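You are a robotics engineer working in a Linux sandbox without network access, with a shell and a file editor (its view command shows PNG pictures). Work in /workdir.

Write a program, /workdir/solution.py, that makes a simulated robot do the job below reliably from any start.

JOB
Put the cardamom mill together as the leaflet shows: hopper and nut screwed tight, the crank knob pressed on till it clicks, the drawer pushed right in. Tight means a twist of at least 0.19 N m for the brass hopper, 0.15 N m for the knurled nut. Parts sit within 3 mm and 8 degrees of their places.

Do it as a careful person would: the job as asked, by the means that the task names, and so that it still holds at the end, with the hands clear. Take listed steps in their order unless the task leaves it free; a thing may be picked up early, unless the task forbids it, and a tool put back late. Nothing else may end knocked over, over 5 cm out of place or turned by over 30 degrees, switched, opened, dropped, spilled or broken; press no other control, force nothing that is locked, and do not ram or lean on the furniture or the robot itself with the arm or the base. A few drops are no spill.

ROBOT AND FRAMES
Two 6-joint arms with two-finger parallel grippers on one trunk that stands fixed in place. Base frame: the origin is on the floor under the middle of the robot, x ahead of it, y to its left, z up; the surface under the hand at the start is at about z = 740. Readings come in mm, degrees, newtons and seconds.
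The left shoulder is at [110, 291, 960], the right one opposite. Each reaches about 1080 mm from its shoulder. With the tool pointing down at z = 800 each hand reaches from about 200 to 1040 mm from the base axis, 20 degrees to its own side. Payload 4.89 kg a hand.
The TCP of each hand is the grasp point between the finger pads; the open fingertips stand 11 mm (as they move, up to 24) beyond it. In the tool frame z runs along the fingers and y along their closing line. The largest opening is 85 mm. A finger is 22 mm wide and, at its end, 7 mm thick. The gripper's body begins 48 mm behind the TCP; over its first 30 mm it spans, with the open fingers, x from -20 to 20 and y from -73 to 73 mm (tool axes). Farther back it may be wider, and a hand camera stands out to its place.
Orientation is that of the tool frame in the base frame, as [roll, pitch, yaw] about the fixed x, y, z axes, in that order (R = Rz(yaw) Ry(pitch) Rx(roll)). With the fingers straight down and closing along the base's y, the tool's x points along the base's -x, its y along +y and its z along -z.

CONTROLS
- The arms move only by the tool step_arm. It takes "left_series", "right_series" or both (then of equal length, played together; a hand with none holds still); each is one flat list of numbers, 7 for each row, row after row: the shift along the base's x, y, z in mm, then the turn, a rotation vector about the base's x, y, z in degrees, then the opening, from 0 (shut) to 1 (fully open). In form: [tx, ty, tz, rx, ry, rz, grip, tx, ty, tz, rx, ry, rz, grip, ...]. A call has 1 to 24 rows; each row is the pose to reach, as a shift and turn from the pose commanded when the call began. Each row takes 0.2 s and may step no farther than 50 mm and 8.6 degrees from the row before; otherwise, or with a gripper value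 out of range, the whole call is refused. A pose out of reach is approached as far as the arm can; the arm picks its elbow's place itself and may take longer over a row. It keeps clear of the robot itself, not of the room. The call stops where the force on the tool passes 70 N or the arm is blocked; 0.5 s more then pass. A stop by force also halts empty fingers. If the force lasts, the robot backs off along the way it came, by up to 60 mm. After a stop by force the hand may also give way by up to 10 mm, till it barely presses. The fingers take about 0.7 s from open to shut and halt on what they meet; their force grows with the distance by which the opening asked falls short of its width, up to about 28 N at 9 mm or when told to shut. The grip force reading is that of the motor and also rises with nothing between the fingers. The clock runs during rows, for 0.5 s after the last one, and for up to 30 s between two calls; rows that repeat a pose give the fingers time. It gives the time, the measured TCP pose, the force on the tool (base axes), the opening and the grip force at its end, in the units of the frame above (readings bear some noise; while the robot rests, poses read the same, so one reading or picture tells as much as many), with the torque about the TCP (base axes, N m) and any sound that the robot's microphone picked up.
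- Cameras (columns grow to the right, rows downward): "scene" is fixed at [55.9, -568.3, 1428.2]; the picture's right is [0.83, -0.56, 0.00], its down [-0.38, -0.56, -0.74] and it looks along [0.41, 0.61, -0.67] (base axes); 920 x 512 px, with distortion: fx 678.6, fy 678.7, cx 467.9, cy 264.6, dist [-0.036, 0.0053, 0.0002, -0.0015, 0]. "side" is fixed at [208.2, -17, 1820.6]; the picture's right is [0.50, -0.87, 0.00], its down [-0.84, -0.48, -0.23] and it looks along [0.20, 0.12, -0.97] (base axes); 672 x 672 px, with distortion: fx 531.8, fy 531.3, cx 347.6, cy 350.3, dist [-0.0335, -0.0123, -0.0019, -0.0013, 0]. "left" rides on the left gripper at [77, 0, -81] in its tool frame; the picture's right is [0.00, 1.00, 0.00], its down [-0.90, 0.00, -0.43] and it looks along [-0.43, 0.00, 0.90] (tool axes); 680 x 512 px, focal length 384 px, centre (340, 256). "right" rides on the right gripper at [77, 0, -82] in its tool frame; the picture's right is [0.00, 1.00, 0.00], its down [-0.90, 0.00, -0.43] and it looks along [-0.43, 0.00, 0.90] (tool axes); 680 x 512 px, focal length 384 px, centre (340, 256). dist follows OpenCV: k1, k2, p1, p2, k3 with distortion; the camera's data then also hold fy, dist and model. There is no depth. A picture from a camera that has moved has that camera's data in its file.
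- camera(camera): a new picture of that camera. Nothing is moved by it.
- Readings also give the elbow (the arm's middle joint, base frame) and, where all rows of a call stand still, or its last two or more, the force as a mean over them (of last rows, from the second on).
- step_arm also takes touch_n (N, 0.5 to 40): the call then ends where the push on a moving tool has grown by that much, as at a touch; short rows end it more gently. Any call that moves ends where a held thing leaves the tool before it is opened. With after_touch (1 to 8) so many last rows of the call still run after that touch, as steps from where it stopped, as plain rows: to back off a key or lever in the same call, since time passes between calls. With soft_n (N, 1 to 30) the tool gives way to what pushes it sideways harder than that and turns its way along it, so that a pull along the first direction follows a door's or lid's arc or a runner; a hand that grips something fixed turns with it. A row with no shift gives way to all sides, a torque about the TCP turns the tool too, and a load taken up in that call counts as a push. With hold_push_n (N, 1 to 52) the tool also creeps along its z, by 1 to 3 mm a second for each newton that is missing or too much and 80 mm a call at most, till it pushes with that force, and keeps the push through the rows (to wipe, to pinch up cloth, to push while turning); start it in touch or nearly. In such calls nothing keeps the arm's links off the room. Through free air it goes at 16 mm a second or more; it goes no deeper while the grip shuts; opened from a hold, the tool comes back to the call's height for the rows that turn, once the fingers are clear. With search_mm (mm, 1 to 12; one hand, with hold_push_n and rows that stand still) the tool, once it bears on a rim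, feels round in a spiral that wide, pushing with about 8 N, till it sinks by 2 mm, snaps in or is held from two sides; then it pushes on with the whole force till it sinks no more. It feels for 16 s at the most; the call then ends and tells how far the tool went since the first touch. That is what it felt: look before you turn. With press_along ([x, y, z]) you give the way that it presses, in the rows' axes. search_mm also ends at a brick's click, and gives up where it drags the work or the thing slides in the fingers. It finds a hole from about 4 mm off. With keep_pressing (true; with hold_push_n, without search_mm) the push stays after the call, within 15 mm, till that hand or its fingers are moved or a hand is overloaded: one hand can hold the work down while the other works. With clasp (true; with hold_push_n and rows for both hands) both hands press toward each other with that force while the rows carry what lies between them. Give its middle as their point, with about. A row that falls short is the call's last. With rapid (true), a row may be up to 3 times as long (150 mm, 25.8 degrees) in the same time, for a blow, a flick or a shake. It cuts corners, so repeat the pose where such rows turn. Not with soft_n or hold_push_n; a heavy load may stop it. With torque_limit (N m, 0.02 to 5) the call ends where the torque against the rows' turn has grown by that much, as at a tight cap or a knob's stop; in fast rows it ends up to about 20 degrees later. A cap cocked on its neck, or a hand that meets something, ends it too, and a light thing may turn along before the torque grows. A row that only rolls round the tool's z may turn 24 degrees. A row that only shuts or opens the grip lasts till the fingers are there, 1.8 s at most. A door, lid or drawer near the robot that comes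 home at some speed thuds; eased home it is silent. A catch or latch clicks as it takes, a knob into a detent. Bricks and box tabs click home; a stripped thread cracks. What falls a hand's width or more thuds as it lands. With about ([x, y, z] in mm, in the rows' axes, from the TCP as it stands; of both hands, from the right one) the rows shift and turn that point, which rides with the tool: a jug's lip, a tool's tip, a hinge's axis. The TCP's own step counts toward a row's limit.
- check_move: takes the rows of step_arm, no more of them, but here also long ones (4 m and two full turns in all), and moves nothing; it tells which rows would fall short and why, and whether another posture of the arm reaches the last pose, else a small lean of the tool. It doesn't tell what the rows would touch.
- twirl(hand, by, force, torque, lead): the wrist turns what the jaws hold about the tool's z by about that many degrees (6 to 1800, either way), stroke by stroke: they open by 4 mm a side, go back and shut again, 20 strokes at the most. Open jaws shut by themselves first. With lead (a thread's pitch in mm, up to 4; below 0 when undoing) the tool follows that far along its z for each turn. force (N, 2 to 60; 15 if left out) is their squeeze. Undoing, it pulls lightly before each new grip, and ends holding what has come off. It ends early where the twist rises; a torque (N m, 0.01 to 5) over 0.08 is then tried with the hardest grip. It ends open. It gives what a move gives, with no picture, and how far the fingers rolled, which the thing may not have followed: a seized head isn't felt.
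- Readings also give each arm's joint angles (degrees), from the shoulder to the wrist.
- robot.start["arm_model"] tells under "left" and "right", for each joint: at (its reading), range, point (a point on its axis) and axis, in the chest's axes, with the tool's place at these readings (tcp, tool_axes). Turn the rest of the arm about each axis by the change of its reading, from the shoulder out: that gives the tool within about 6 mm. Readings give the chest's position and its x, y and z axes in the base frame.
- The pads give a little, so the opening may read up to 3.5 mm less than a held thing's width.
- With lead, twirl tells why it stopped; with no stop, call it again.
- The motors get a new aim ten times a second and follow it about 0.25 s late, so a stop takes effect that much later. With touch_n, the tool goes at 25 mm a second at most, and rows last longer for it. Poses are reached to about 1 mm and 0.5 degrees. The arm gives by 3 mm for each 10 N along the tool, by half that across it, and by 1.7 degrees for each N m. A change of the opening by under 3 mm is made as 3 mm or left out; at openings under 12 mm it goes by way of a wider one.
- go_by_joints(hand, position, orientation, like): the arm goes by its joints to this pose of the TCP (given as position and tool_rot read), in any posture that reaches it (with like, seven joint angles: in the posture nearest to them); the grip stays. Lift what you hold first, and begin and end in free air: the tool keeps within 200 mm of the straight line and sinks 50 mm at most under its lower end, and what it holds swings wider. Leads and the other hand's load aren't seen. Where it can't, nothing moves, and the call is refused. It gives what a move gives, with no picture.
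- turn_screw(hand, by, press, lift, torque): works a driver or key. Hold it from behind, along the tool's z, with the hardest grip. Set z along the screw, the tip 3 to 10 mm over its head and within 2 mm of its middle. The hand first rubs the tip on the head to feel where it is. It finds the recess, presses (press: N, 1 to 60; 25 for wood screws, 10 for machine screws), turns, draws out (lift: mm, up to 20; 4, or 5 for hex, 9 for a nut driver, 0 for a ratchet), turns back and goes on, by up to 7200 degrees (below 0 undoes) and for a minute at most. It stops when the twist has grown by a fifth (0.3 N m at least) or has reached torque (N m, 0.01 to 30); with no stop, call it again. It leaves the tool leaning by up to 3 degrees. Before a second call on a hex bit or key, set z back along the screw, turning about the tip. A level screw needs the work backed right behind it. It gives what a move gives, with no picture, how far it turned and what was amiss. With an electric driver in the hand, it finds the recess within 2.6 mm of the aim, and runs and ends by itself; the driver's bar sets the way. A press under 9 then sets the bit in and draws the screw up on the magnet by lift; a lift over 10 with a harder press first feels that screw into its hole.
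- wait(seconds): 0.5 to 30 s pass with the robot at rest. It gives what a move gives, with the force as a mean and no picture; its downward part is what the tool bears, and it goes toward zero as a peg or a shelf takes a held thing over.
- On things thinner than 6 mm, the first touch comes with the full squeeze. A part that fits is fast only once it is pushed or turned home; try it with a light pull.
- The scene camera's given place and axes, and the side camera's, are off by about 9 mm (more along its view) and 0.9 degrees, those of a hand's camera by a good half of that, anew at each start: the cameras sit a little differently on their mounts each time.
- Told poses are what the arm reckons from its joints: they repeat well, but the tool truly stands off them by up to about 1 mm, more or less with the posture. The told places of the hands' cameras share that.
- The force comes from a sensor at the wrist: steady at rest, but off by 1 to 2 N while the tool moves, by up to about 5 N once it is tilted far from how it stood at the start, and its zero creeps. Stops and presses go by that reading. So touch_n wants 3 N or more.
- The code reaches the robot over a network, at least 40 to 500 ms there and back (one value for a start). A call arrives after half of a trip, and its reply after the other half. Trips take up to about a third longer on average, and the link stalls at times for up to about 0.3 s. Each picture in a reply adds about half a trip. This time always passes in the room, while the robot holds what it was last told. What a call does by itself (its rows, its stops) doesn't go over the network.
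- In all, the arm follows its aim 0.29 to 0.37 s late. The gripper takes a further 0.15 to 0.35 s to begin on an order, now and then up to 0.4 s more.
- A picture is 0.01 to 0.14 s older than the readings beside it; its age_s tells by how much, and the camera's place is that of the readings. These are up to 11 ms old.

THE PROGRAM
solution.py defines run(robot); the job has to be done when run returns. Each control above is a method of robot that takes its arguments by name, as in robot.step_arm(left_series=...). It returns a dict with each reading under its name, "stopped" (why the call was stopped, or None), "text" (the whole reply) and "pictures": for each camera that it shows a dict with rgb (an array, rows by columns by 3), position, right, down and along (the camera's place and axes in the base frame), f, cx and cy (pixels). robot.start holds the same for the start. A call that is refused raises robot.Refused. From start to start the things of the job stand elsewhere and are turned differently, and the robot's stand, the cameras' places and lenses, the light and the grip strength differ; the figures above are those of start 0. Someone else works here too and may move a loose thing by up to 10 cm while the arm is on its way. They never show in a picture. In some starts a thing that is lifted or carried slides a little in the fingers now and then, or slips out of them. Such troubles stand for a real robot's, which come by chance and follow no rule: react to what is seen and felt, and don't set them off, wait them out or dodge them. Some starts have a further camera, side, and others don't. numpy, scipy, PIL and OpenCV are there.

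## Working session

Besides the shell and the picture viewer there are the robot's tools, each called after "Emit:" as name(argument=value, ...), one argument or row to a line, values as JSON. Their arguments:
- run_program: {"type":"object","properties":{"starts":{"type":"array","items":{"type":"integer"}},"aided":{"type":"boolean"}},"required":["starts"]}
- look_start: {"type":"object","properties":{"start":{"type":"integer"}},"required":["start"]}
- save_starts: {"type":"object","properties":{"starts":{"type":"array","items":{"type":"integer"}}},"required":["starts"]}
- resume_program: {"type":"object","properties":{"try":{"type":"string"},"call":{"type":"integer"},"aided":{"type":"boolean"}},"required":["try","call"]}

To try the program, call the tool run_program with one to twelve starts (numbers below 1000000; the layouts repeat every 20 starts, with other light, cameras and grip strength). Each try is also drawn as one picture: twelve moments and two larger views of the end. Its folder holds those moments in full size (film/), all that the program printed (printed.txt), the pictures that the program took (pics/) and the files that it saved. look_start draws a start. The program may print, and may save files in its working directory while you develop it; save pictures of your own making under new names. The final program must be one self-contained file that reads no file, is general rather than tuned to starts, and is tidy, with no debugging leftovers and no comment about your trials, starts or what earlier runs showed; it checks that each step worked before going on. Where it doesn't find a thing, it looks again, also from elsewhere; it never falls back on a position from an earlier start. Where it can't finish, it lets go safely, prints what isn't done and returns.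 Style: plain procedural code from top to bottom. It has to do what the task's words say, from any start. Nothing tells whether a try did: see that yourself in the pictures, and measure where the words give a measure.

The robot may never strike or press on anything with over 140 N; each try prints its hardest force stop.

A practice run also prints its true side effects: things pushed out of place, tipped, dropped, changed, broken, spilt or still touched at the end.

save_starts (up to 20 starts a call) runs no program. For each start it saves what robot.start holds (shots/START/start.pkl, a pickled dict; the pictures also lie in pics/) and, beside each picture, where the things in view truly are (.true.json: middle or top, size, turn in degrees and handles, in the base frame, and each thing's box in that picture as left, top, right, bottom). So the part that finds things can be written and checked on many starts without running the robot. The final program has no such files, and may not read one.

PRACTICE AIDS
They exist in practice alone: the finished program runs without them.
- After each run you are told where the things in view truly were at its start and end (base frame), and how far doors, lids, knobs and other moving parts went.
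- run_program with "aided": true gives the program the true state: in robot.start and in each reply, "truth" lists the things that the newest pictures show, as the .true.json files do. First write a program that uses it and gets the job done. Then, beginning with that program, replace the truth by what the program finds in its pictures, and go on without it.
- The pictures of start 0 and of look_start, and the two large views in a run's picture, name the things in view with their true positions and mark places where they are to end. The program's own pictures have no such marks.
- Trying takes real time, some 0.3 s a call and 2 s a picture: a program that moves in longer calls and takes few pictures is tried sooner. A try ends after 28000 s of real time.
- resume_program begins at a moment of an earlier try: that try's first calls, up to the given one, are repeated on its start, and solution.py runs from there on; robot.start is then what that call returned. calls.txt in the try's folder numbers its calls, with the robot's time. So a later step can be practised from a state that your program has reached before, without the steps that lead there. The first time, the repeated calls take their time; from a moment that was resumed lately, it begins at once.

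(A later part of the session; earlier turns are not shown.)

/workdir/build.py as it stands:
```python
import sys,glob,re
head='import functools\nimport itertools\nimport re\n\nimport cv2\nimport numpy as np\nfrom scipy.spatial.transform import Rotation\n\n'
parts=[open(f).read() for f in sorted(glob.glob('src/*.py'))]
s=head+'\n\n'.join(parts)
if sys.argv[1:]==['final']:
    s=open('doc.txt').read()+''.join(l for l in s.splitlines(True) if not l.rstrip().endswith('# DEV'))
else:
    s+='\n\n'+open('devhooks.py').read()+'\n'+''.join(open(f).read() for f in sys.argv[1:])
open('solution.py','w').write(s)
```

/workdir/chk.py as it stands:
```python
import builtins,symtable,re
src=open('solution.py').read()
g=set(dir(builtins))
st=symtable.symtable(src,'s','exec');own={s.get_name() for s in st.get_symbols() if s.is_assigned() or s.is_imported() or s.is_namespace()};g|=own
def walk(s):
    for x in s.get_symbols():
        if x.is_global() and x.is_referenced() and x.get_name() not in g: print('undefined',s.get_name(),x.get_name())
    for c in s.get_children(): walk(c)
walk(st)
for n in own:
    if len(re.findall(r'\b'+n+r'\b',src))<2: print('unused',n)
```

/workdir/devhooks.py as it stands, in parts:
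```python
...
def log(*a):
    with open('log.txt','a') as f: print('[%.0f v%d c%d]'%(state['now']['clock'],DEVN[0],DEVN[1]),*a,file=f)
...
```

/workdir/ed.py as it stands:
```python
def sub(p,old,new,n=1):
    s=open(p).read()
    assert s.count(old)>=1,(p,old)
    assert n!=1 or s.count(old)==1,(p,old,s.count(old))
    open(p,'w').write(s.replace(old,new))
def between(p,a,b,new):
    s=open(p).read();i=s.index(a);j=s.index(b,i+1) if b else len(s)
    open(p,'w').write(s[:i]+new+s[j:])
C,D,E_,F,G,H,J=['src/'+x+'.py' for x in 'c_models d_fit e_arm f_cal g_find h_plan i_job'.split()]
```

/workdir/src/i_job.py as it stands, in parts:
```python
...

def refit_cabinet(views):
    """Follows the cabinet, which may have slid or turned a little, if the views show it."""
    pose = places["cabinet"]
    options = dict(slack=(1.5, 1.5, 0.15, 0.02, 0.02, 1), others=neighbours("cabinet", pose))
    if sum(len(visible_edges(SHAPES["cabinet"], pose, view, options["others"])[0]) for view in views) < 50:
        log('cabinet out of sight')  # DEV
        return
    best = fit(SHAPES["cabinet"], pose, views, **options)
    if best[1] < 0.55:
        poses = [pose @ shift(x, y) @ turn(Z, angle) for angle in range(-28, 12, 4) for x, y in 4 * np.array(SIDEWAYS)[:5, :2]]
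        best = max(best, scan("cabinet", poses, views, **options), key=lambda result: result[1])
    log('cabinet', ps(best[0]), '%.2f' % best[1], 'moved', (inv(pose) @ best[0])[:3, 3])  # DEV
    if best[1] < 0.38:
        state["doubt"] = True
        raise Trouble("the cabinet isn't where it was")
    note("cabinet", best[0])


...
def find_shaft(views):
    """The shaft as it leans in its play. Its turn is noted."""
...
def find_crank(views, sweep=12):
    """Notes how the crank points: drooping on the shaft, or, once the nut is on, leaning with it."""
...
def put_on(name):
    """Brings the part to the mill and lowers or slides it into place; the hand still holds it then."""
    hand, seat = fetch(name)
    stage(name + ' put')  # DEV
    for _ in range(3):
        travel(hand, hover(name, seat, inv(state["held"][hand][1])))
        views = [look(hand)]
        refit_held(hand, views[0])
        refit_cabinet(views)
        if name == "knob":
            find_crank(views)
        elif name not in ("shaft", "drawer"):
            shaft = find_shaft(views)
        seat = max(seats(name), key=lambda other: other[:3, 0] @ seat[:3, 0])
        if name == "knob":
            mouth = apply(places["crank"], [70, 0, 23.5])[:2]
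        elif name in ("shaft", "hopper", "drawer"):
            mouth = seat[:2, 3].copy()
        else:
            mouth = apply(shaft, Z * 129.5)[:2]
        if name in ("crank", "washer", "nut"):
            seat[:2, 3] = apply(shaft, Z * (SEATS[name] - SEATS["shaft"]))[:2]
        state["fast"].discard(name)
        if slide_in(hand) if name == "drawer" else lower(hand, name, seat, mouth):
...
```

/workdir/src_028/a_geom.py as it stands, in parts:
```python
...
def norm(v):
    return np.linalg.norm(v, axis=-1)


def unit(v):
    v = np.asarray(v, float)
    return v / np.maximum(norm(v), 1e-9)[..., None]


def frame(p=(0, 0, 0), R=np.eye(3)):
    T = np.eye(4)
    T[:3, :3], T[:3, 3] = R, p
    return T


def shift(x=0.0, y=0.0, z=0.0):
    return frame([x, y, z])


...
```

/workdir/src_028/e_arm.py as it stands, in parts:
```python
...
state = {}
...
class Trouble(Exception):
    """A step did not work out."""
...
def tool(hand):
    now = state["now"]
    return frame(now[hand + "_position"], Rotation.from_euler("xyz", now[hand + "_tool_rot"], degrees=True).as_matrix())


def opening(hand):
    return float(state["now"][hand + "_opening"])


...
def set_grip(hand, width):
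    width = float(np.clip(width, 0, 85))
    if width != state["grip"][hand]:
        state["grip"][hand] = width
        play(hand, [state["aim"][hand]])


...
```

```bash
cd /workdir && python3 - <<'E'
from ed import *
sub(J,'for view in views) < 50:','for view in views) < 120:')
sub(J,'''        refit_cabinet(views)
        if name == "knob":
            find_crank(views)
        elif name not in ("shaft", "drawer"):
            shaft = find_shaft(views)
''','''        if name == "knob":
            find_crank(views)
        else:
            refit_cabinet(views)
        if name not in ("shaft", "knob", "drawer"):
            shaft = find_shaft(views)
''')
E
cat > droptest.py <<'E'
# practice only: opens the fingers once per part on the first carry, to exercise the recovery
MAXFAIL=30
DROPPED=set();_travel=travel
RNG=np.random.default_rng(int(abs(hash(os.getcwd()))%100000))
def travel(hand,goal):
    if hand in state['held'] and state['tag'].endswith('_put') and state['held'][hand][0] not in DROPPED:
        name=state['held'][hand][0];DROPPED.add(name)
        a=state['aim'][hand];d=(goal-a)[:3,3]*[1,1,0];far=RNG.uniform(0,min(130,max(5,norm(d)-110)))
        up=shift(0,0,RNG.uniform(40,110) if name!='shaft' else 30)@a
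        _travel(hand,frame(unit(d)*far+RNG.normal(0,8,3)*[1,1,0])@up)
        log('DROP',name,tool(hand)[:3,3]);state['held'].pop(hand)
        set_grip(hand,opening(hand)+14)
        raise Trouble(f'the {name} was dropped for practice')
    _travel(hand,goal)
E
python3 build.py droptest.py && python3 chk.py
```

```text
unused run
unused json
```

Emit:
run_program(
  starts=[85,92,96,94,82,87,90,99],
)

```text
start 85: the program ran to its end; ended at 780 s after 395 calls; force stops 0; side effects: none; picture: runs/030_start85/film.png
truly, at the start (base frame, mm): mill cabinet middle [533.0, -39.0, 783.0], turned -62.0 degrees; mill shaft middle [565.0, -233.0, 815.0], turned -90.0 degrees; cone burr middle [414.0, -383.0, 753.0], turned -131.0 degrees; ring burr middle [662.0, 225.0, 751.0], turned -5.0 degrees; bearing ring middle [467.0, 162.0, 757.0], turned 173.0 degrees; hopper lid middle [347.0, 250.0, 755.0], turned -59.0 degrees; crank arm middle [529.0, -389.0, 758.0], turned 98.0 degrees; thick washer middle [415.0, -233.0, 760.0], turned -90.0 degrees; mill drawer middle [323.0, 117.0, 767.0], turned -96.0 degrees; brass hopper middle [551.0, 332.0, 769.0], turned -49.0 degrees; knurled nut middle [490.0, -233.0, 757.0], turned 90.0 degrees; crank knob middle [474.0, -339.0, 763.0], turned -60.0 degrees; leaflet middle [758.0, -38.0, 873.0], turned -91.0 degrees; bamboo board middle [452.0, 187.0, 745.0], turned -85.0 degrees; draining board middle [455.0, -275.0, 753.0], turned -90.0 degrees
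truly, at the end (base frame, mm): mill cabinet middle [533.0, -39.0, 783.0], turned -62.0 degrees; mill shaft middle [581.0, -209.0, 815.0], turned -91.0 degrees; cone burr middle [414.0, -383.0, 753.0], turned -131.0 degrees; ring burr middle [662.0, 225.0, 751.0], turned -5.0 degrees; bearing ring middle [467.0, 162.0, 757.0], turned 173.0 degrees; hopper lid middle [347.0, 250.0, 755.0], turned -59.0 degrees; crank arm middle [529.0, -389.0, 758.0], turned 98.0 degrees; thick washer middle [415.0, -233.0, 760.0], turned -90.0 degrees; mill drawer middle [323.0, 117.0, 767.0], turned -96.0 degrees; brass hopper middle [551.0, 332.0, 769.0], turned -49.0 degrees; knurled nut middle [490.0, -233.0, 757.0], turned 90.0 degrees; crank knob middle [474.0, -339.0, 763.0], turned -60.0 degrees
shaft: the shaft was dropped for practice
shaft: there is no way to take the shaft
shaft: there is no way to take the shaft
shaft: there is no way to take the shaft
shaft: the shaft isn't found
shaft: there is no way to take the shaft
shaft: the shaft isn't found
shaft: there is no way to take the shaft
shaft: there is no way to take the shaft
shaft: there is no way to take the shaft
shaft: there is no way to take the shaft
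shaft: there is no way to take the shaft
Not done: shaft, cone burr, ring burr, hopper, bearing ring, lid, crank, washer, nut, knob, crank's direction, drawer

start 92: the program ran to its end; ended at 873 s after 390 calls; force stops 0; side effects: none; picture: runs/030_start92/film.png
truly, at the start (base frame, mm): mill cabinet middle [725.0, 7.0, 783.0], turned 173.0 degrees; mill shaft middle [715.0, -183.0, 815.0], turned -90.0 degrees; cone burr middle [485.0, -324.0, 753.0], turned 164.0 degrees; ring burr middle [718.0, 175.0, 761.0], turned 76.0 degrees; bearing ring middle [623.0, 186.0, 757.0], turned -90.0 degrees; hopper lid middle [621.0, 348.0, 751.0], turned -92.0 degrees; crank arm middle [772.0, -327.0, 752.0], turned 2.0 degrees; thick washer middle [565.0, -183.0, 760.0], turned -90.0 degrees; mill drawer middle [503.0, 168.0, 767.0], turned -4.0 degrees; brass hopper middle [708.0, 279.0, 779.0], turned 90.0 degrees; knurled nut middle [605.0, -259.0, 757.0], turned 9.0 degrees; crank knob middle [611.0, -338.0, 753.0], turned -154.0 degrees; bamboo board middle [603.0, 234.0, 745.0], turned -90.0 degrees; draining board middle [605.0, -225.0, 753.0], turned -90.0 degrees; leaflet middle [955.0, 6.0, 873.0], turned -100.0 degrees
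truly, at the end (base frame, mm): mill cabinet middle [725.0, 7.0, 783.0], turned 173.0 degrees; mill shaft middle [618.0, -109.0, 750.0], turned -45.0 degrees; cone burr middle [485.0, -324.0, 753.0], turned 164.0 degrees; ring burr middle [718.0, 175.0, 761.0], turned 76.0 degrees; bearing ring middle [623.0, 186.0, 757.0], turned -90.0 degrees; hopper lid middle [621.0, 348.0, 751.0], turned -92.0 degrees; crank arm middle [772.0, -327.0, 752.0], turned 2.0 degrees; thick washer middle [565.0, -183.0, 760.0], turned -90.0 degrees; mill drawer middle [503.0, 168.0, 767.0], turned -4.0 degrees; brass hopper middle [708.0, 279.0, 779.0], turned 90.0 degrees; knurled nut middle [605.0, -259.0, 757.0], turned 9.0 degrees; crank knob middle [611.0, -338.0, 753.0], turned -154.0 degrees
shaft: the shaft was dropped for practice
shaft: there is no way to take the shaft
shaft: there is no way to take the shaft
shaft: there is no way to take the shaft
shaft: there is no way to take the shaft
shaft: there is no way to take the shaft
shaft: there is no way to take the shaft
shaft: there is no way to take the shaft
shaft: there is no way to take the shaft
shaft: there is no way to take the shaft
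shaft: there is no way to take the shaft
shaft: there is no way to take the shaft
Not done: shaft, cone burr, ring burr, hopper, bearing ring, lid, crank, washer, nut, knob, crank's direction, drawer

start 96: the program ran to its end; ended at 5454 s after 1611 calls; force stops 0; side effects: none; picture: runs/030_start96/film.png
truly, at the start (base frame, mm): mill cabinet middle [538.0, -111.0, 783.0], turned -54.0 degrees; mill shaft middle [565.0, -283.0, 815.0], turned -90.0 degrees; cone burr middle [379.0, -441.0, 753.0], turned 129.0 degrees; ring burr middle [589.0, 101.0, 761.0], turned 156.0 degrees; bearing ring middle [475.0, 87.0, 757.0], turned -90.0 degrees; hopper lid middle [353.0, 212.0, 755.0], turned 2.0 degrees; crank arm middle [573.0, -426.0, 758.0], turned 164.0 degrees; thick washer middle [415.0, -283.0, 760.0], turned -90.0 degrees; mill drawer middle [351.0, 74.0, 767.0], turned 69.0 degrees; brass hopper middle [538.0, 241.0, 777.0], turned -18.0 degrees; knurled nut middle [492.0, -268.0, 757.0], turned -97.0 degrees; crank knob middle [419.0, -387.0, 763.0], turned -121.0 degrees; draining board middle [455.0, -325.0, 753.0], turned -90.0 degrees; leaflet middle [801.0, -167.0, 873.0], turned -82.0 degrees; bamboo board middle [455.0, 135.0, 745.0], turned -90.0 degrees
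truly, at the end (base frame, mm): mill cabinet middle [522.0, -97.0, 783.0], turned -53.0 degrees; mill shaft middle [522.0, -97.0, 861.0], turned 30.0 degrees; cone burr middle [522.0, -97.0, 829.0], turned -84.0 degrees; ring burr middle [522.0, -97.0, 827.0], turned 125.0 degrees; bearing ring middle [522.0, -98.0, 875.0], turned -60.0 degrees; hopper lid middle [522.0, -98.0, 887.0], turned -9.0 degrees; crank arm middle [543.0, -125.0, 911.0], turned -53.0 degrees; thick washer middle [523.0, -98.0, 914.0], turned -174.0 degrees; mill drawer middle [354.0, -45.0, 768.0], turned -143.0 degrees; brass hopper middle [522.0, -97.0, 845.0], turned 146.0 degrees; knurled nut middle [523.0, -98.0, 923.0], turned 126.0 degrees; crank knob middle [564.0, -154.0, 922.0], turned -124.0 degrees
shaft: the shaft was dropped for practice
cone burr: the cone burr was dropped for practice
ring burr: the ring burr was dropped for practice
hopper: the hopper was dropped for practice
hopper: the hopper won't go home
hopper: the hopper won't go home
hopper: the hopper won't go home
hopper: the hopper won't go home
hopper: the hopper won't go home
hopper: the hopper won't go home
hopper: the hopper won't go home
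bearing ring: the bearing ring was dropped for practice
lid: the lid was dropped for practice
crank: the crank was dropped for practice
washer: the washer was dropped for practice
nut: the nut was dropped for practice
knob: the knob was dropped for practice
drawer: the drawer was dropped for practice
drawer: the drawer isn't found
drawer: the drawer isn't found
drawer: the drawer isn't found
drawer: the left arm can't get there
drawer: the left arm can't get there
drawer: the left arm can't get there
drawer: the left arm can't get there
drawer: the drawer isn't where it was
drawer: the drawer isn't found
drawer: the drawer isn't found
drawer: the drawer isn't found
Not done: drawer, hopper made fast

start 94: the program ran to its end; ended at 866 s after 391 calls; force stops 0; side effects: none; picture: runs/030_start94/film.png
truly, at the start (base frame, mm): mill cabinet middle [511.0, 4.0, 783.0], turned -84.0 degrees; mill shaft middle [565.0, -183.0, 815.0], turned -90.0 degrees; cone burr middle [489.0, -344.0, 751.0], turned 169.0 degrees; ring burr middle [622.0, 329.0, 756.0], turned -138.0 degrees; bearing ring middle [339.0, 138.0, 757.0], turned -154.0 degrees; hopper lid middle [417.0, 407.0, 745.0], turned 69.0 degrees; crank arm middle [407.0, -328.0, 752.0], turned 175.0 degrees; thick washer middle [415.0, -183.0, 760.0], turned -90.0 degrees; mill drawer middle [477.0, 178.0, 767.0], turned 15.0 degrees; brass hopper middle [513.0, 293.0, 779.0], turned 135.0 degrees; knurled nut middle [490.0, -183.0, 757.0], turned 90.0 degrees; crank knob middle [490.0, -267.0, 767.0], turned 90.0 degrees; leaflet middle [739.0, -55.0, 873.0], turned -89.0 degrees; draining board middle [455.0, -225.0, 753.0], turned -90.0 degrees; bamboo board middle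 [456.0, 224.0, 745.0], turned -87.0 degrees
truly, at the end (base frame, mm): mill cabinet middle [511.0, 4.0, 783.0], turned -84.0 degrees; mill shaft middle [558.0, -126.0, 805.0], turned -97.0 degrees; cone burr middle [489.0, -344.0, 751.0], turned 169.0 degrees; ring burr middle [622.0, 329.0, 756.0], turned -138.0 degrees; bearing ring middle [339.0, 138.0, 757.0], turned -154.0 degrees; hopper lid middle [417.0, 407.0, 745.0], turned 69.0 degrees; crank arm middle [407.0, -328.0, 752.0], turned 175.0 degrees; thick washer middle [415.0, -183.0, 760.0], turned -90.0 degrees; mill drawer middle [477.0, 178.0, 767.0], turned 15.0 degrees; brass hopper middle [513.0, 293.0, 779.0], turned 135.0 degrees; knurled nut middle [490.0, -183.0, 757.0], turned 90.0 degrees; crank knob middle [490.0, -267.0, 767.0], turned 90.0 degrees
shaft: the shaft was dropped for practice
shaft: there is no way to take the shaft
shaft: there is no way to take the shaft
shaft: there is no way to take the shaft
shaft: there is no way to take the shaft
shaft: there is no way to take the shaft
shaft: there is no way to take the shaft
shaft: there is no way to take the shaft
shaft: there is no way to take the shaft
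shaft: there is no way to take the shaft
shaft: there is no way to take the shaft
shaft: there is no way to take the shaft
Not done: shaft, cone burr, ring burr, hopper, bearing ring, lid, crank, washer, nut, knob, crank's direction, drawer

start 82: the program ran to its end; ended at 852 s after 426 calls; force stops 0; side effects: none; picture: runs/030_start82/film.png
truly, at the start (base frame, mm): mill cabinet middle [535.0, 23.0, 783.0], turned 10.0 degrees; mill shaft middle [550.0, -148.0, 815.0], turned -93.0 degrees; cone burr middle [416.0, -297.0, 751.0], turned 172.0 degrees; ring burr middle [556.0, 267.0, 761.0], turned -165.0 degrees; bearing ring middle [404.0, 233.0, 757.0], turned -78.0 degrees; hopper lid middle [407.0, 431.0, 745.0], turned -5.0 degrees; crank arm middle [614.0, -249.0, 757.0], turned -51.0 degrees; thick washer middle [400.0, -140.0, 760.0], turned -93.0 degrees; mill drawer middle [326.0, 363.0, 767.0], turned 1.0 degrees; brass hopper middle [565.0, 396.0, 776.0], turned -20.0 degrees; knurled nut middle [452.0, -144.0, 757.0], turned -137.0 degrees; crank knob middle [471.0, -228.0, 767.0], turned 87.0 degrees; draining board middle [438.0, -184.0, 753.0], turned -93.0 degrees; bamboo board middle [455.0, 285.0, 745.0], turned -90.0 degrees; leaflet middle [787.0, 45.0, 873.0], turned -89.0 degrees
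truly, at the end (base frame, mm): mill cabinet middle [535.0, 23.0, 783.0], turned 10.0 degrees; mill shaft middle [588.0, -81.0, 751.0], turned -34.0 degrees; cone burr middle [416.0, -297.0, 751.0], turned 172.0 degrees; ring burr middle [556.0, 267.0, 761.0], turned -165.0 degrees; bearing ring middle [404.0, 233.0, 757.0], turned -78.0 degrees; hopper lid middle [407.0, 431.0, 745.0], turned -5.0 degrees; crank arm middle [614.0, -249.0, 757.0], turned -51.0 degrees; thick washer middle [400.0, -140.0, 760.0], turned -93.0 degrees; mill drawer middle [326.0, 363.0, 767.0], turned 1.0 degrees; brass hopper middle [565.0, 396.0, 776.0], turned -20.0 degrees; knurled nut middle [452.0, -144.0, 757.0], turned -137.0 degrees; crank knob middle [471.0, -228.0, 767.0], turned 87.0 degrees
shaft: the shaft was dropped for practice
shaft: there is no way to take the shaft
shaft: the shaft isn't where it was
shaft: there is no way to take the shaft
shaft: there is no way to take the shaft
shaft: the shaft isn't where it was
shaft: the shaft isn't where it was
shaft: there is no way to take the shaft
shaft: there is no way to take the shaft
shaft: there is no way to take the shaft
shaft: the shaft isn't found
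shaft: there is no way to take the shaft
Not done: shaft, cone burr, ring burr, hopper, bearing ring, lid, crank, washer, nut, knob, crank's direction, drawer

start 87: the program ran to its end; ended at 2237 s after 1075 calls; force stops 0; side effects: none; picture: runs/030_start87/film.png
truly, at the start (base frame, mm): mill cabinet middle [570.0, 8.0, 783.0], turned -117.0 degrees; mill shaft middle [615.0, -183.0, 815.0], turned -90.0 degrees; cone burr middle [639.0, -278.0, 763.0], turned -95.0 degrees; ring burr middle [671.0, 280.0, 751.0], turned 44.0 degrees; bearing ring middle [490.0, 189.0, 757.0], turned -100.0 degrees; hopper lid middle [477.0, 398.0, 745.0], turned 104.0 degrees; crank arm middle [460.0, -344.0, 752.0], turned 10.0 degrees; thick washer middle [465.0, -183.0, 760.0], turned -90.0 degrees; mill drawer middle [364.0, 229.0, 767.0], turned -147.0 degrees; brass hopper middle [590.0, 266.0, 779.0], turned 80.0 degrees; knurled nut middle [556.0, -217.0, 757.0], turned 79.0 degrees; crank knob middle [506.0, -273.0, 763.0], turned -58.0 degrees; draining board middle [505.0, -225.0, 753.0], turned -90.0 degrees; bamboo board middle [479.0, 240.0, 745.0], turned -100.0 degrees; leaflet middle [845.0, -83.0, 873.0], turned -71.0 degrees
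truly, at the end (base frame, mm): mill cabinet middle [571.0, 9.0, 783.0], turned -126.0 degrees; mill shaft middle [571.0, 9.0, 861.0], turned 79.0 degrees; ring burr middle [572.0, 9.0, 827.0], turned 54.0 degrees; bearing ring middle [571.0, 9.0, 875.0], turned 54.0 degrees; hopper lid middle [572.0, 9.0, 887.0], turned 163.0 degrees; crank arm middle [469.0, -220.0, 759.0], turned -35.0 degrees; thick washer middle [485.0, -162.0, 752.0], turned -125.0 degrees; mill drawer middle [364.0, 229.0, 767.0], turned -146.0 degrees; brass hopper middle [571.0, 9.0, 845.0], turned 135.0 degrees; knurled nut middle [559.0, -217.0, 757.0], turned 79.0 degrees; crank knob middle [505.0, -277.0, 763.0], turned -126.0 degrees
shaft: the shaft was dropped for practice
shaft: the shaft won't go on
cone burr: the cone burr was dropped for practice
ring burr: the ring burr was dropped for practice
hopper: the hopper was dropped for practice
bearing ring: the bearing ring was dropped for practice
bearing ring: the bearing ring isn't where it was
lid: the lid was dropped for practice
crank: the crank was dropped for practice
crank: the crank isn't found
crank: the crank isn't found
crank: the crank isn't found
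crank: the crank isn't found
crank: the crank isn't found
crank: the crank isn't found
crank: the crank isn't found
crank: the crank isn't found
crank: the crank isn't found
crank: the crank isn't found
crank: the crank isn't found
Not done: crank, washer, nut, knob, crank's direction, drawer

start 90: the program ran to its end; ended at 2875 s after 1219 calls; force stops 0; side effects: none; picture: runs/030_start90/film.png
truly, at the start (base frame, mm): mill cabinet middle [515.0, 33.0, 783.0], turned 3.0 degrees; mill shaft middle [531.0, -140.0, 815.0], turned -93.0 degrees; cone burr middle [349.0, -272.0, 758.0], turned -28.0 degrees; ring burr middle [590.0, 362.0, 751.0], turned -83.0 degrees; bearing ring middle [437.0, 219.0, 757.0], turned -20.0 degrees; hopper lid middle [410.0, 453.0, 745.0], turned 29.0 degrees; crank arm middle [560.0, -277.0, 752.0], turned 15.0 degrees; thick washer middle [381.0, -133.0, 760.0], turned -93.0 degrees; mill drawer middle [275.0, 222.0, 767.0], turned -166.0 degrees; brass hopper middle [482.0, 308.0, 779.0], turned -165.0 degrees; knurled nut middle [427.0, -173.0, 757.0], turned 173.0 degrees; crank knob middle [439.0, -331.0, 753.0], turned 110.0 degrees; draining board middle [419.0, -177.0, 753.0], turned -93.0 degrees; leaflet middle [754.0, 69.0, 873.0], turned -83.0 degrees; bamboo board middle [405.0, 285.0, 745.0], turned -90.0 degrees
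truly, at the end (base frame, mm): mill cabinet middle [515.0, 33.0, 783.0], turned -6.0 degrees; mill shaft middle [516.0, 33.0, 861.0], turned -104.0 degrees; cone burr middle [515.0, 33.0, 829.0], turned 84.0 degrees; ring burr middle [515.0, 33.0, 827.0], turned -7.0 degrees; bearing ring middle [516.0, 33.0, 875.0], turned -7.0 degrees; hopper lid middle [516.0, 33.0, 887.0], turned 62.0 degrees; crank arm middle [551.0, 29.0, 911.0], turned -7.0 degrees; thick washer middle [517.0, 33.0, 914.0], turned 157.0 degrees; mill drawer middle [324.0, 131.0, 768.0], turned 74.0 degrees; brass hopper middle [515.0, 33.0, 845.0], turned -109.0 degrees; knurled nut middle [518.0, 33.0, 923.0], turned 152.0 degrees; crank knob middle [587.0, 25.0, 922.0], turned -136.0 degrees
shaft: the shaft was dropped for practice
cone burr: the cone burr was dropped for practice
ring burr: the ring burr was dropped for practice
hopper: the hopper was dropped for practice
bearing ring: the bearing ring was dropped for practice
lid: the lid was dropped for practice
crank: the crank was dropped for practice
washer: the washer was dropped for practice
nut: the nut was dropped for practice
knob: the knob was dropped for practice
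drawer: the drawer was dropped for practice
drawer: the drawer isn't found
drawer: the drawer isn't found
drawer: the drawer isn't found
drawer: the drawer isn't found
drawer: the drawer isn't found
drawer: the drawer isn't found
drawer: the drawer isn't found
drawer: the drawer isn't found
drawer: the drawer isn't found
drawer: the drawer isn't found
drawer: the drawer isn't found
Not done: drawer

start 99: the program ran to its end; ended at 1012 s after 435 calls; force stops 0; side effects: none; picture: runs/030_start99/film.png
truly, at the start (base frame, mm): mill cabinet middle [759.0, -30.0, 783.0], turned 9.0 degrees; mill shaft middle [843.0, -188.0, 815.0], turned -93.0 degrees; cone burr middle [802.0, -361.0, 753.0], turned -112.0 degrees; ring burr middle [830.0, 194.0, 761.0], turned 113.0 degrees; bearing ring middle [543.0, 140.0, 755.0], turned 155.0 degrees; hopper lid middle [686.0, 389.0, 745.0], turned 94.0 degrees; crank arm middle [619.0, -361.0, 752.0], turned -22.0 degrees; thick washer middle [693.0, -181.0, 760.0], turned -93.0 degrees; mill drawer middle [662.0, 195.0, 767.0], turned -106.0 degrees; brass hopper middle [810.0, 308.0, 779.0], turned -44.0 degrees; knurled nut middle [738.0, -172.0, 757.0], turned -73.0 degrees; crank knob middle [800.0, -301.0, 763.0], turned -95.0 degrees; bamboo board middle [695.0, 232.0, 745.0], turned -92.0 degrees; draining board middle [731.0, -225.0, 753.0], turned -93.0 degrees
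truly, at the end (base frame, mm): mill cabinet middle [759.0, -30.0, 783.0], turned 9.0 degrees; mill shaft middle [804.0, -124.0, 805.0], turned -88.0 degrees; cone burr middle [802.0, -361.0, 753.0], turned -112.0 degrees; ring burr middle [830.0, 194.0, 761.0], turned 113.0 degrees; bearing ring middle [543.0, 140.0, 755.0], turned 155.0 degrees; hopper lid middle [686.0, 389.0, 745.0], turned 94.0 degrees; crank arm middle [619.0, -361.0, 752.0], turned -22.0 degrees; thick washer middle [693.0, -181.0, 760.0], turned -93.0 degrees; mill drawer middle [662.0, 195.0, 767.0], turned -106.0 degrees; brass hopper middle [810.0, 308.0, 779.0], turned -44.0 degrees; knurled nut middle [738.0, -172.0, 757.0], turned -73.0 degrees; crank knob middle [800.0, -301.0, 763.0], turned -96.0 degrees
shaft: the shaft was dropped for practice
shaft: there is no way to take the shaft
shaft: there is no way to take the shaft
shaft: the shaft isn't where it was
shaft: there is no way to take the shaft
shaft: there is no way to take the shaft
shaft: there is no way to take the shaft
shaft: there is no way to take the shaft
shaft: there is no way to take the shaft
shaft: the shaft isn't where it was
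shaft: there is no way to take the shaft
shaft: there is no way to take the shaft
Not done: shaft, cone burr, ring burr, hopper, bearing ring, lid, crank, washer, nut, knob, crank's direction, drawer
```

```bash
cd /workdir; python3 sumlog.py runs/030_start96 | cut -c1-330 | head -70
```

```text
##### runs/030_start96 [5434 v398 c951] TRO

  <survey 0> 
  55 v12 cabinet: 
  100 v14 shaft: c.76 R c.64 
   !!! 127 v17 shaft the shaft was dropped for practice 
  <survey 131> 
  180 v29 shaft: c.76 R c.70 h.81/.83 z55.6 far0.2(.81) 
  231 v35 cone: c.60 R c.65 {step_arm None ['heard: thud']} 
   !!! 258 v38 cone burr the cone burr was dropped for practice 
  <survey 261> 
  311 v50 cone: c.65 R c.72 h.62/.63 z76.0 far0.5(.57) 
  373 v56 ring: c.69 R c.78 
   !!! 400 v59 ring burr the ring burr was dropped for practice 
  <survey 405> 
  454 v71 ring: c.66 L c.71 h.59/.59 z103.5 far-1.1(.76) 
  508 v77 hopper: c.75 L c.79 
   !!! 534 v80 hopper the hopper was dropped for practice 
  <survey 538> 
  588 v92 hopper: c.50 L(stage) c.47 
  640 v95 hopper: c.45 R c.44 h.43/.45 z82.0 far2.3(.45) far9.8(.45) far9.7(.48) 
   !!! 1081 v107 hopper the hopper won't go home {step_arm stopped in row 15 (right hand): the torque grew by the amount asked; the commanded pose is now the measured one []} far9.9(.47) {step_arm stopped in row 9 (right hand): the torque grew by the amount asked; the commanded pose is now the measured one []} {twirl the grip sh
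   !!! 1482 v116 hopper the hopper won't go home {twirl the grip shut on nothing []} far9.3(.46) {twirl the grip shut on nothing []} far1.7(.47) {step_arm stopped in row 15 (right hand): the torque grew by the amount asked; the commanded pose is now the measured one []} far9.9(.44) 
   !!! 1885 v125 hopper the hopper won't go home far1.0(.43) {step_arm stopped in row 20 (right hand): the torque grew by the amount asked; the commanded pose is now the measured one []} far10.1(.45) far10.0(.44) 
   !!! 2299 v134 hopper the hopper won't go home {step_arm stopped in row 3 (right hand): the torque grew by the amount asked; the commanded pose is now the measured one []} {twirl the grip shut on nothing []} far9.8(.41) {step_arm stopped in row 9 (right hand): the torque grew by the amount asked; the commanded pose is now the 
   !!! 2591 v143 hopper the hopper won't go home far9.7(.45) {step_arm stopped in row 4 (right hand): the torque grew by the amount asked; the commanded pose is now the measured one []} far10.1(.41) {twirl the grip shut on nothing []} far9.5(.45) 
   !!! 3006 v152 hopper the hopper won't go home far10.0(.45) far10.1(.47) {step_arm stopped in row 16 (right hand): the torque grew by the amount asked; the commanded pose is now the measured one []} far9.5(.48) 
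   !!! 3425 v161 hopper the hopper won't go home {step_arm stopped in row 9 (right hand): the torque grew by the amount asked; the commanded pose is now the measured one []} {twirl the grip shut on nothing []} far3.0(.46) {step_arm stopped in row 18 (right hand): the torque grew by the amount asked; the commanded pose is now the
  3824 v170 bearing: c.74 R c.76 
   !!! 3849 v173 bearing ring the bearing ring was dropped for practice 
  <survey 3854> 
  3904 v185 bearing: c.73 L c.71 h.71/.71 z132.1 >131.7 z131.9 >127.2 far-0.1(.69) 
  3962 v191 lid: c.78 L c.82 
   !!! 3987 v194 lid the lid was dropped for practice 
  <survey 3991> 
  4040 v206 lid: c.75 L c.80 h.78/.78 z142.2 far0.3(.83) 
  4086 v212 crank: c.72 R c.74 {step_arm None ['heard: thud']} 
   !!! 4114 v215 crank the crank was dropped for practice 
  <survey 4118> 
  4167 v227 crank: c.72 R c.76 h.66/.71 z161.7 far2.2(.68) 
  4215 v233 washer: c.77 R c.68 {step_arm None ['heard: thud']} 
   !!! 4237 v236 washer the washer was dropped for practice 
  <survey 4241> 
  4290 v248 washer: c.77 R c.71 h.75/.78 z174.4 far1.9(.71) 
  4331 v254 nut: c.63 R c.65 {step_arm None ['heard: thud']} 
   !!! 4354 v257 nut the nut was dropped for practice 
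  <survey 4357> 
  4406 v269 nut: c.49 R(stage) c.58 
  4457 v272 nut: c.69 R(stage) c.63 {touched [-0.08  0.1   0.45]} 
  4491 v275 nut: c.61 R c.65 h.62/.63 z182.6 far0.7(.63) 
  4716 v282 knob: c.84 R c.80 {step_arm None ['heard: thud']} 
   !!! 4744 v285 knob the knob was dropped for practice 
  <survey 4749> 
  4800 v297 knob: c.80 R c.84 h.84/.85 z183.9 >182.5 >182.1 z182.8 >182.4 z166.4 {step_arm None ['heard: snap']} far0.9(.70) 
  4882 v303 crank: off-159.2 [-138.75 26.14] off0.7 [-0.18 -0.91] 
  4910 v306 drawer: c.66 R c.74 
   !!! 4938 v309 drawer the drawer was dropped for practice 
  <survey 4945> 
   !!! 4994 v321 drawer the drawer isn't found 
  <survey 5011> 
   !!! 5059 v333 drawer the drawer isn't found 
  <survey 5074> 
   !!! 5122 v345 drawer the drawer isn't found 
  <survey 5137> 
  5185 v357 drawer: {check left hand would fall short: row 18 (row 18: the arm would meet the robot's body; short by 6.0 mm and 0.0 degrees; no clear p} 
   !!! 5185 v357 drawer the left arm can't get there 
  5201 v357 drawer: {check left hand would fall short: row 11 (row 11: the arm would meet the robot's body; short by 59.0 mm and 0.0 degrees; no clear } 
   !!! 5208 v358 drawer the left arm can't get there 
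  5214 v358 drawer: {check left hand would fall short: row 10 (row 10: the arm would meet the robot's body; short by 13.0 mm and 0.0 degrees; no clear } 
   !!! 5220 v359 drawer the left arm can't get there 
```

```bash
cd /workdir && python3 sumlog.py runs/030_start90 runs/030_start87 | cut -c1-260 | grep -v "^  <survey [0-9]*> *$" | grep -v "dropped for\|isn't found" | head -70; for s in 85 92 94 82 99; do echo == $s; grep "search shaft\|close shaft\|DROP" runs/030_start$s/log.txt | head -5 | cut -c1-170; done
```

```text
##### runs/030_start90 [2850 v366 c676] TRO

  63 v12 cabinet: 
  114 v14 shaft: c.64 R c.59 
  209 v29 shaft: c.70 R c.67 h.73/.75 z75.1 >56.2 far-0.0(.74) 
  272 v35 cone: c.56 R c.55 {step_arm None ['heard: thud']} 
  371 v50 cone: c.71 R(stage) c.64 
  426 v53 cone: c.63 R c.66 h.53/.53 z101.4 far1.0(.63) 
  479 v59 ring: c.70 L c.68 
  575 v74 ring: c.72 L c.71 h.60/.60 z103.5 far1.1(.68) 
  647 v80 hopper: c.74 L c.75 {step_arm None ['heard: thud']} 
  737 v95 hopper: c.74 L c.75 h.72/.72 z83.0 far1.2(.71) 
  861 v101 bearing: c.74 L c.72 {step_arm None ['heard: thud']} 
  955 v116 bearing: c.65 L c.65 h.66/.66 z130.0 far1.2(.66) 
  1013 v122 lid: c.84 L c.82 {step_arm None ['heard: thud']} 
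  1104 v137 lid: c.75 L c.80 h.74/.74 z143.3 far1.8(.80) 
  1156 v143 crank: c.65 R c.73 {step_arm None ['heard: thud']} 
  1250 v158 crank: c.67 R c.74 h.72/.75 z160.6 far1.1(.64) 
  1307 v164 washer: c.67 R c.68 {step_arm None ['heard: thud']} 
  1398 v179 washer: c.76 R c.68 h.70/.71 z173.1 far1.3(.69) 
  1448 v185 nut: c.62 R c.63 
  1536 v200 nut: c.62 R c.68 h.65/.66 z182.0 far0.4(.65) 
  1784 v207 knob: c.83 R c.85 {step_arm None ['heard: thud']} 
  1878 v222 knob: c.85 R c.87 h.87/.88 z167.2 {step_arm None ['heard: snap']} far0.8(.76) 
  1962 v228 crank: off-85.1 [-63.79 72.02] off0.5 [ 1.51 -0.61] 
  1989 v231 drawer: c.63 R c.65 {step_arm None ['heard: thud']} 
##### runs/030_start87 [2237 v313 c631]    

  58 v12 cabinet: 
  104 v14 shaft: c.70 R c.68 
  193 v29 shaft: c.73 R c.71 h.33/.37 z77.3 >77.6 z77.8 >77.8 z76.8 {step_arm stopped in row 7 (right hand): the arm was blocked (forearm on something outside); the commanded pose is now the measured one ['the righ} >85.9 {step_arm None ['hardest press of base
   !!! 433 v35 shaft the shaft won't go on {step_arm None ['hardest press of base, trunk or arm so far: 109 N', 'stops so far: 19']} {step_arm None ['hardest press of base, trunk or arm so far: 109 N', 'stops so far: 19']} {step_arm stopped in row 17 (right ha
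  <survey 453> {step_arm None ['hardest press of base, trunk or arm so far: 109 N', 'stops so far: 19']} {step_arm None ['hardest press of base, trunk or arm so far: 109 N', 'stops so far: 19']} {step_arm None ['hardest press of base, trunk or arm so far: 109 
  506 v47 shaft: {step_arm None ['hardest press of base, trunk or arm so far: 109 N', 'stops so far: 19']} {step_arm None ['hardest press of base, trunk or arm so far: 109 N', 'stops so far: 19']} c.77 L {step_arm None ['hardest press of base, trunk or arm so 
  571 v53 cone: {step_arm None ['hardest press of base, trunk or arm so far: 109 N', 'stops so far: 19']} {step_arm None ['hardest press of base, trunk or arm so far: 109 N', 'stops so far: 19']} {step_arm None ['hardest press of base, trunk or arm so far: 109
  <survey 607> {step_arm None ['hardest press of base, trunk or arm so far: 109 N', 'stops so far: 19']} {step_arm None ['hardest press of base, trunk or arm so far: 109 N', 'stops so far: 19']} {step_arm None ['hardest press of base, trunk or arm so far: 109 
  659 v68 cone: {step_arm None ['hardest press of base, trunk or arm so far: 109 N', 'stops so far: 19']} {step_arm None ['hardest press of base, trunk or arm so far: 109 N', 'stops so far: 19']} {step_arm None ['hardest press of base, trunk or arm so far: 109
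  715 v71 cone: {step_arm None ['hardest press of base, trunk or arm so far: 109 N', 'stops so far: 19']} {step_arm None ['hardest press of base, trunk or arm so far: 109 N', 'stops so far: 19']} {step_arm None ['hardest press of base, trunk or arm so far: 109
  764 v77 ring: {step_arm None ['hardest press of base, trunk or arm so far: 109 N', 'stops so far: 19']} {step_arm None ['hardest press of base, trunk or arm so far: 109 N', 'stops so far: 19']} {step_arm None ['hardest press of base, trunk or arm so far: 109
  <survey 798> {step_arm None ['hardest press of base, trunk or arm so far: 109 N', 'stops so far: 19']} {step_arm None ['hardest press of base, trunk or arm so far: 109 N', 'stops so far: 19']} {step_arm None ['hardest press of base, trunk or arm so far: 109 
  850 v92 ring: {step_arm None ['hardest press of base, trunk or arm so far: 109 N', 'stops so far: 19']} {step_arm None ['hardest press of base, trunk or arm so far: 109 N', 'stops so far: 19']} c.76 L {step_arm None ['hardest press of base, trunk or arm so f
  906 v98 hopper: {step_arm None ['hardest press of base, trunk or arm so far: 109 N', 'stops so far: 19']} {step_arm None ['hardest press of base, trunk or arm so far: 109 N', 'stops so far: 19']} c.77 L {step_arm None ['hardest press of base, trunk or arm so
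  <survey 934> {step_arm None ['hardest press of base, trunk or arm so far: 109 N', 'stops so far: 19']} {step_arm None ['hardest press of base, trunk or arm so far: 109 N', 'stops so far: 19']} {step_arm None ['hardest press of base, trunk or arm so far: 109 
  986 v113 hopper: {step_arm None ['hardest press of base, trunk or arm so far: 109 N', 'stops so far: 19']} {step_arm None ['hardest press of base, trunk or arm so far: 109 N', 'stops so far: 19']} c.76 L {step_arm None ['hardest press of base, trunk or arm s
  1102 v119 bearing: {step_arm None ['hardest press of base, trunk or arm so far: 109 N', 'stops so far: 19']} {step_arm None ['hardest press of base, trunk or arm so far: 109 N', 'stops so far: 19']} c.74 L {step_arm None ['hardest press of base, trunk or arm
  <survey 1134> {step_arm None ['hardest press of base, trunk or arm so far: 109 N', 'stops so far: 19']} {step_arm None ['hardest press of base, trunk or arm so far: 109 N', 'stops so far: 19']} {step_arm None ['hardest press of base, trunk or arm so far: 109
  1186 v134 bearing: {step_arm None ['hardest press of base, trunk or arm so far: 109 N', 'stops so far: 19']} {step_arm None ['hardest press of base, trunk or arm so far: 109 N', 'stops so far: 19']} c.66 L(stage) {step_arm None ['hardest press of base, trunk
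  1238 v137 bearing: {step_arm None ['hardest press of base, trunk or arm so far: 109 N', 'stops so far: 19']} {step_arm None ['hardest press of base, trunk or arm so far: 109 N', 'stops so far: 19']} {step_arm None ['hardest press of base, trunk or arm so far
   !!! 1249 v139 bearing ring the bearing ring isn't where it was {step_arm None ['hardest press of base, trunk or arm so far: 109 N', 'stops so far: 19']} 
  <survey 1254> {step_arm None ['hardest press of base, trunk or arm so far: 109 N', 'stops so far: 19']} {step_arm None ['hardest press of base, trunk or arm so far: 109 N', 'stops so far: 19']} {step_arm None ['hardest press of base, trunk or arm so far: 109
  1304 v151 bearing: {step_arm None ['hardest press of base, trunk or arm so far: 109 N', 'stops so far: 19']} {step_arm None ['hardest press of base, trunk or arm so far: 109 N', 'stops so far: 19']} c.65 L {step_arm None ['hardest press of base, trunk or arm
  1356 v157 lid: {step_arm None ['hardest press of base, trunk or arm so far: 109 N', 'stops so far: 19']} {step_arm None ['hardest press of base, trunk or arm so far: 109 N', 'stops so far: 19']} c.81 L {step_arm None ['hardest press of base, trunk or arm so 
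  <survey 1386> {step_arm None ['hardest press of base, trunk or arm so far: 109 N', 'stops so far: 19']} {step_arm None ['hardest press of base, trunk or arm so far: 109 N', 'stops so far: 19']} {step_arm None ['hardest press of base, trunk or arm so far: 109
  1438 v172 lid: {step_arm None ['hardest press of base, trunk or arm so far: 109 N', 'stops so far: 19']} {step_arm None ['hardest press of base, trunk or arm so far: 109 N', 'stops so far: 19']} c.79 L {step_arm None ['hardest press of base, trunk or arm so 
  1486 v178 crank: {step_arm None ['hardest press of base, trunk or arm so far: 109 N', 'stops so far: 19']} {step_arm None ['hardest press of base, trunk or arm so far: 109 N', 'stops so far: 19']} {step_arm None ['hardest press of base, trunk or arm so far: 
  <survey 1518> {step_arm None ['hardest press of base, trunk or arm so far: 109 N', 'stops so far: 19']} {step_arm None ['hardest press of base, trunk or arm so far: 109 N', 'stops so far: 19']} {step_arm None ['hardest press of base, trunk or arm so far: 109
  <survey 1586> {step_arm None ['hardest press of base, trunk or arm so far: 109 N', 'stops so far: 19']} {step_arm None ['hardest press of base, trunk or arm so far: 109 N', 'stops so far: 19']} {step_arm None ['hardest press of base, trunk or arm so far: 109
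  <survey 1649> {step_arm None ['hardest press of base, trunk or arm so far: 109 N', 'stops so far: 19']} {step_arm None ['hardest press of base, trunk or arm so far: 109 N', 'stops so far: 19']} {step_arm None ['hardest press of base, trunk or arm so far: 109
  <survey 1713> {step_arm None ['hardest press of base, trunk or arm so far: 109 N', 'stops so far: 19']} {step_arm None ['hardest press of base, trunk or arm so far: 109 N', 'stops so far: 19']} {step_arm None ['hardest press of base, trunk or arm so far: 109
  <survey 1781> {step_arm None ['hardest press of base, trunk or arm so far: 109 N', 'stops so far: 19']} {step_arm None ['hardest press of base, trunk or arm so far: 109 N', 'stops so far: 19']} {step_arm None ['hardest press of base, trunk or arm so far: 109
  <survey 1845> {step_arm None ['hardest press of base, trunk or arm so far: 109 N', 'stops so far: 19']} {step_arm None ['hardest press of base, trunk or arm so far: 109 N', 'stops so far: 19']} {step_arm None ['hardest press of base, trunk or arm so far: 109
  <survey 1909> {step_arm None ['hardest press of base, trunk or arm so far: 109 N', 'stops so far: 19']} {step_arm None ['hardest press of base, trunk or arm so far: 109 N', 'stops so far: 19']} {step_arm None ['hardest press of base, trunk or arm so far: 109
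  <survey 1972> {step_arm None ['hardest press of base, trunk or arm so far: 109 N', 'stops so far: 19']} {step_arm None ['hardest press of base, trunk or arm so far: 109 N', 'stops so far: 19']} {step_arm None ['hardest press of base, trunk or arm so far: 109
  <survey 2036> {step_arm None ['hardest press of base, trunk or arm so far: 109 N', 'stops so far: 19']} {step_arm None ['hardest press of base, trunk or arm so far: 109 N', 'stops so far: 19']} {step_arm None ['hardest press of base, trunk or arm so far: 109
  <survey 2105> {step_arm None ['hardest press of base, trunk or arm so far: 109 N', 'stops so far: 19']} {step_arm None ['hardest press of base, trunk or arm so far: 109 N', 'stops so far: 19']} {step_arm None ['hardest press of base, trunk or arm so far: 109
  <survey 2172> {step_arm None ['hardest press of base, trunk or arm so far: 109 N', 'stops so far: 19']} {step_arm None ['hardest press of base, trunk or arm so far: 109 N', 'stops so far: 19']} {step_arm None ['hardest press of base, trunk or arm so far: 109
== 85
[53 v12 c17] search shaft [ 564.86 -233.16  750.38] yaw -92.1 tilt [-0.12  0.16] 0.56 [0.3  0.3  0.29 0.29 0.13] [ 0.16 -0.23 -0.27]
[118 v16 c26] close shaft [ 565.37 -233.07  749.77] yaw -89.8 tilt [-0.16  0.03] 0.61 unlike 0.3
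[124 v17 c28] close shaft [ 565.42 -232.9   749.76] yaw -90.0 tilt [-0.18 -0.06] 0.59 unlike 0.3
[132 v17 c32] DROP shaft [ 580.9 -208.6  917.2]
[184 v29 c50] search shaft [ 245.89 -102.3   739.79] yaw -178.7 tilt [-0.44 57.29] 0.47 [ 0.2  -0.05 -0.05 -0.05 -0.07] [ 0.16 -0.2   0.06]
== 92
[60 v12 c17] search shaft [ 714.46 -183.11  750.28] yaw 91.5 tilt [-0.04  0.16] 0.52 [0.24 0.24 0.24 0.23 0.21] [ 0.15 -0.23 -0.16]
[115 v16 c22] close shaft [ 714.97 -182.89  749.64] yaw 90.1 tilt [-0.06  0.03] 0.66 unlike 0.2
[122 v17 c24] close shaft [ 714.95 -182.88  749.44] yaw 90.3 tilt [-0.07  0.  ] 0.65 unlike 0.1
[132 v17 c28] DROP shaft [ 720.4 -130.   916.4]
[191 v29 c46] search shaft [395.2   42.8  740.18] yaw 178.9 tilt [-0.1 57.3] 0.49 [0.16 0.15 0.15 0.15 0.12] [ 0.13 -0.22  0.19]
== 94
[59 v12 c17] search shaft [ 565.   -182.54  750.46] yaw -89.9 tilt [ 0.12 -0.08] 0.70 [0.41 0.41 0.41 0.41 0.24] [ 0.17 -0.23 -0.34]
[120 v16 c24] close shaft [ 564.94 -182.87  750.02] yaw -90.1 tilt [-0.03 -0.05] 0.80 unlike 0.3
[126 v17 c26] close shaft [ 565.34 -182.56  750.  ] yaw -90.6 tilt [-0.2  -0.18] 0.74 unlike 0.4
[136 v17 c30] DROP shaft [ 558.4 -126.3  916.7]
[195 v29 c48] search shaft [ 469.59 -315.    745.78] yaw -89.6 tilt [-57.3    0.13] 0.48 [ 0.16  0.15  0.09 -0.01 -0.02] [-0.    0.06 -0.38]
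== 82
[54 v12 c17] search shaft [ 549.96 -148.04  750.22] yaw -92.2 tilt [-0.15 -0.02] 0.55 [0.29 0.29 0.29 0.28 0.24] [ 0.17 -0.23 -0.27]
[116 v16 c24] close shaft [ 549.92 -148.06  750.93] yaw -93.0 tilt [-0.09  0.  ] 0.61 unlike 0.6
[122 v17 c26] close shaft [ 550.24 -148.12  750.4 ] yaw -93.2 tilt [-0.16  0.06] 0.56 unlike 0.6
[131 v17 c30] DROP shaft [ 551.6 -136.2  917. ]
[186 v29 c48] search shaft [ 245.21 -103.46  739.21] yaw 179.9 tilt [ 0.04 57.3 ] 0.43 [ 0.15  0.14 -0.06 -0.06 -0.07] [ 0.15 -0.2   0.06]
== 99
[64 v12 c17] search shaft [ 840.51 -187.74  750.46] yaw -92.2 tilt [1.15 0.36] 0.54 [0.25 0.25 0.25 0.25 0.25] [ 0.13 -0.14 -0.18]
[133 v16 c24] close shaft [ 842.17 -187.05  749.79] yaw -92.6 tilt [0.09 0.04] 0.70 unlike 0.4
[140 v17 c26] close shaft [ 842.05 -187.03  749.68] yaw -92.1 tilt [0.17 0.02] 0.66 unlike 0.5
[150 v17 c30] DROP shaft [ 799.2 -122.8  914.8]
[214 v29 c48] search shaft [494.75 -93.56 740.24] yaw 176.9 tilt [-0.3  57.29] 0.47 [0.21 0.16 0.16 0.15 0.15] [ 0.12 -0.13  0.15]
```

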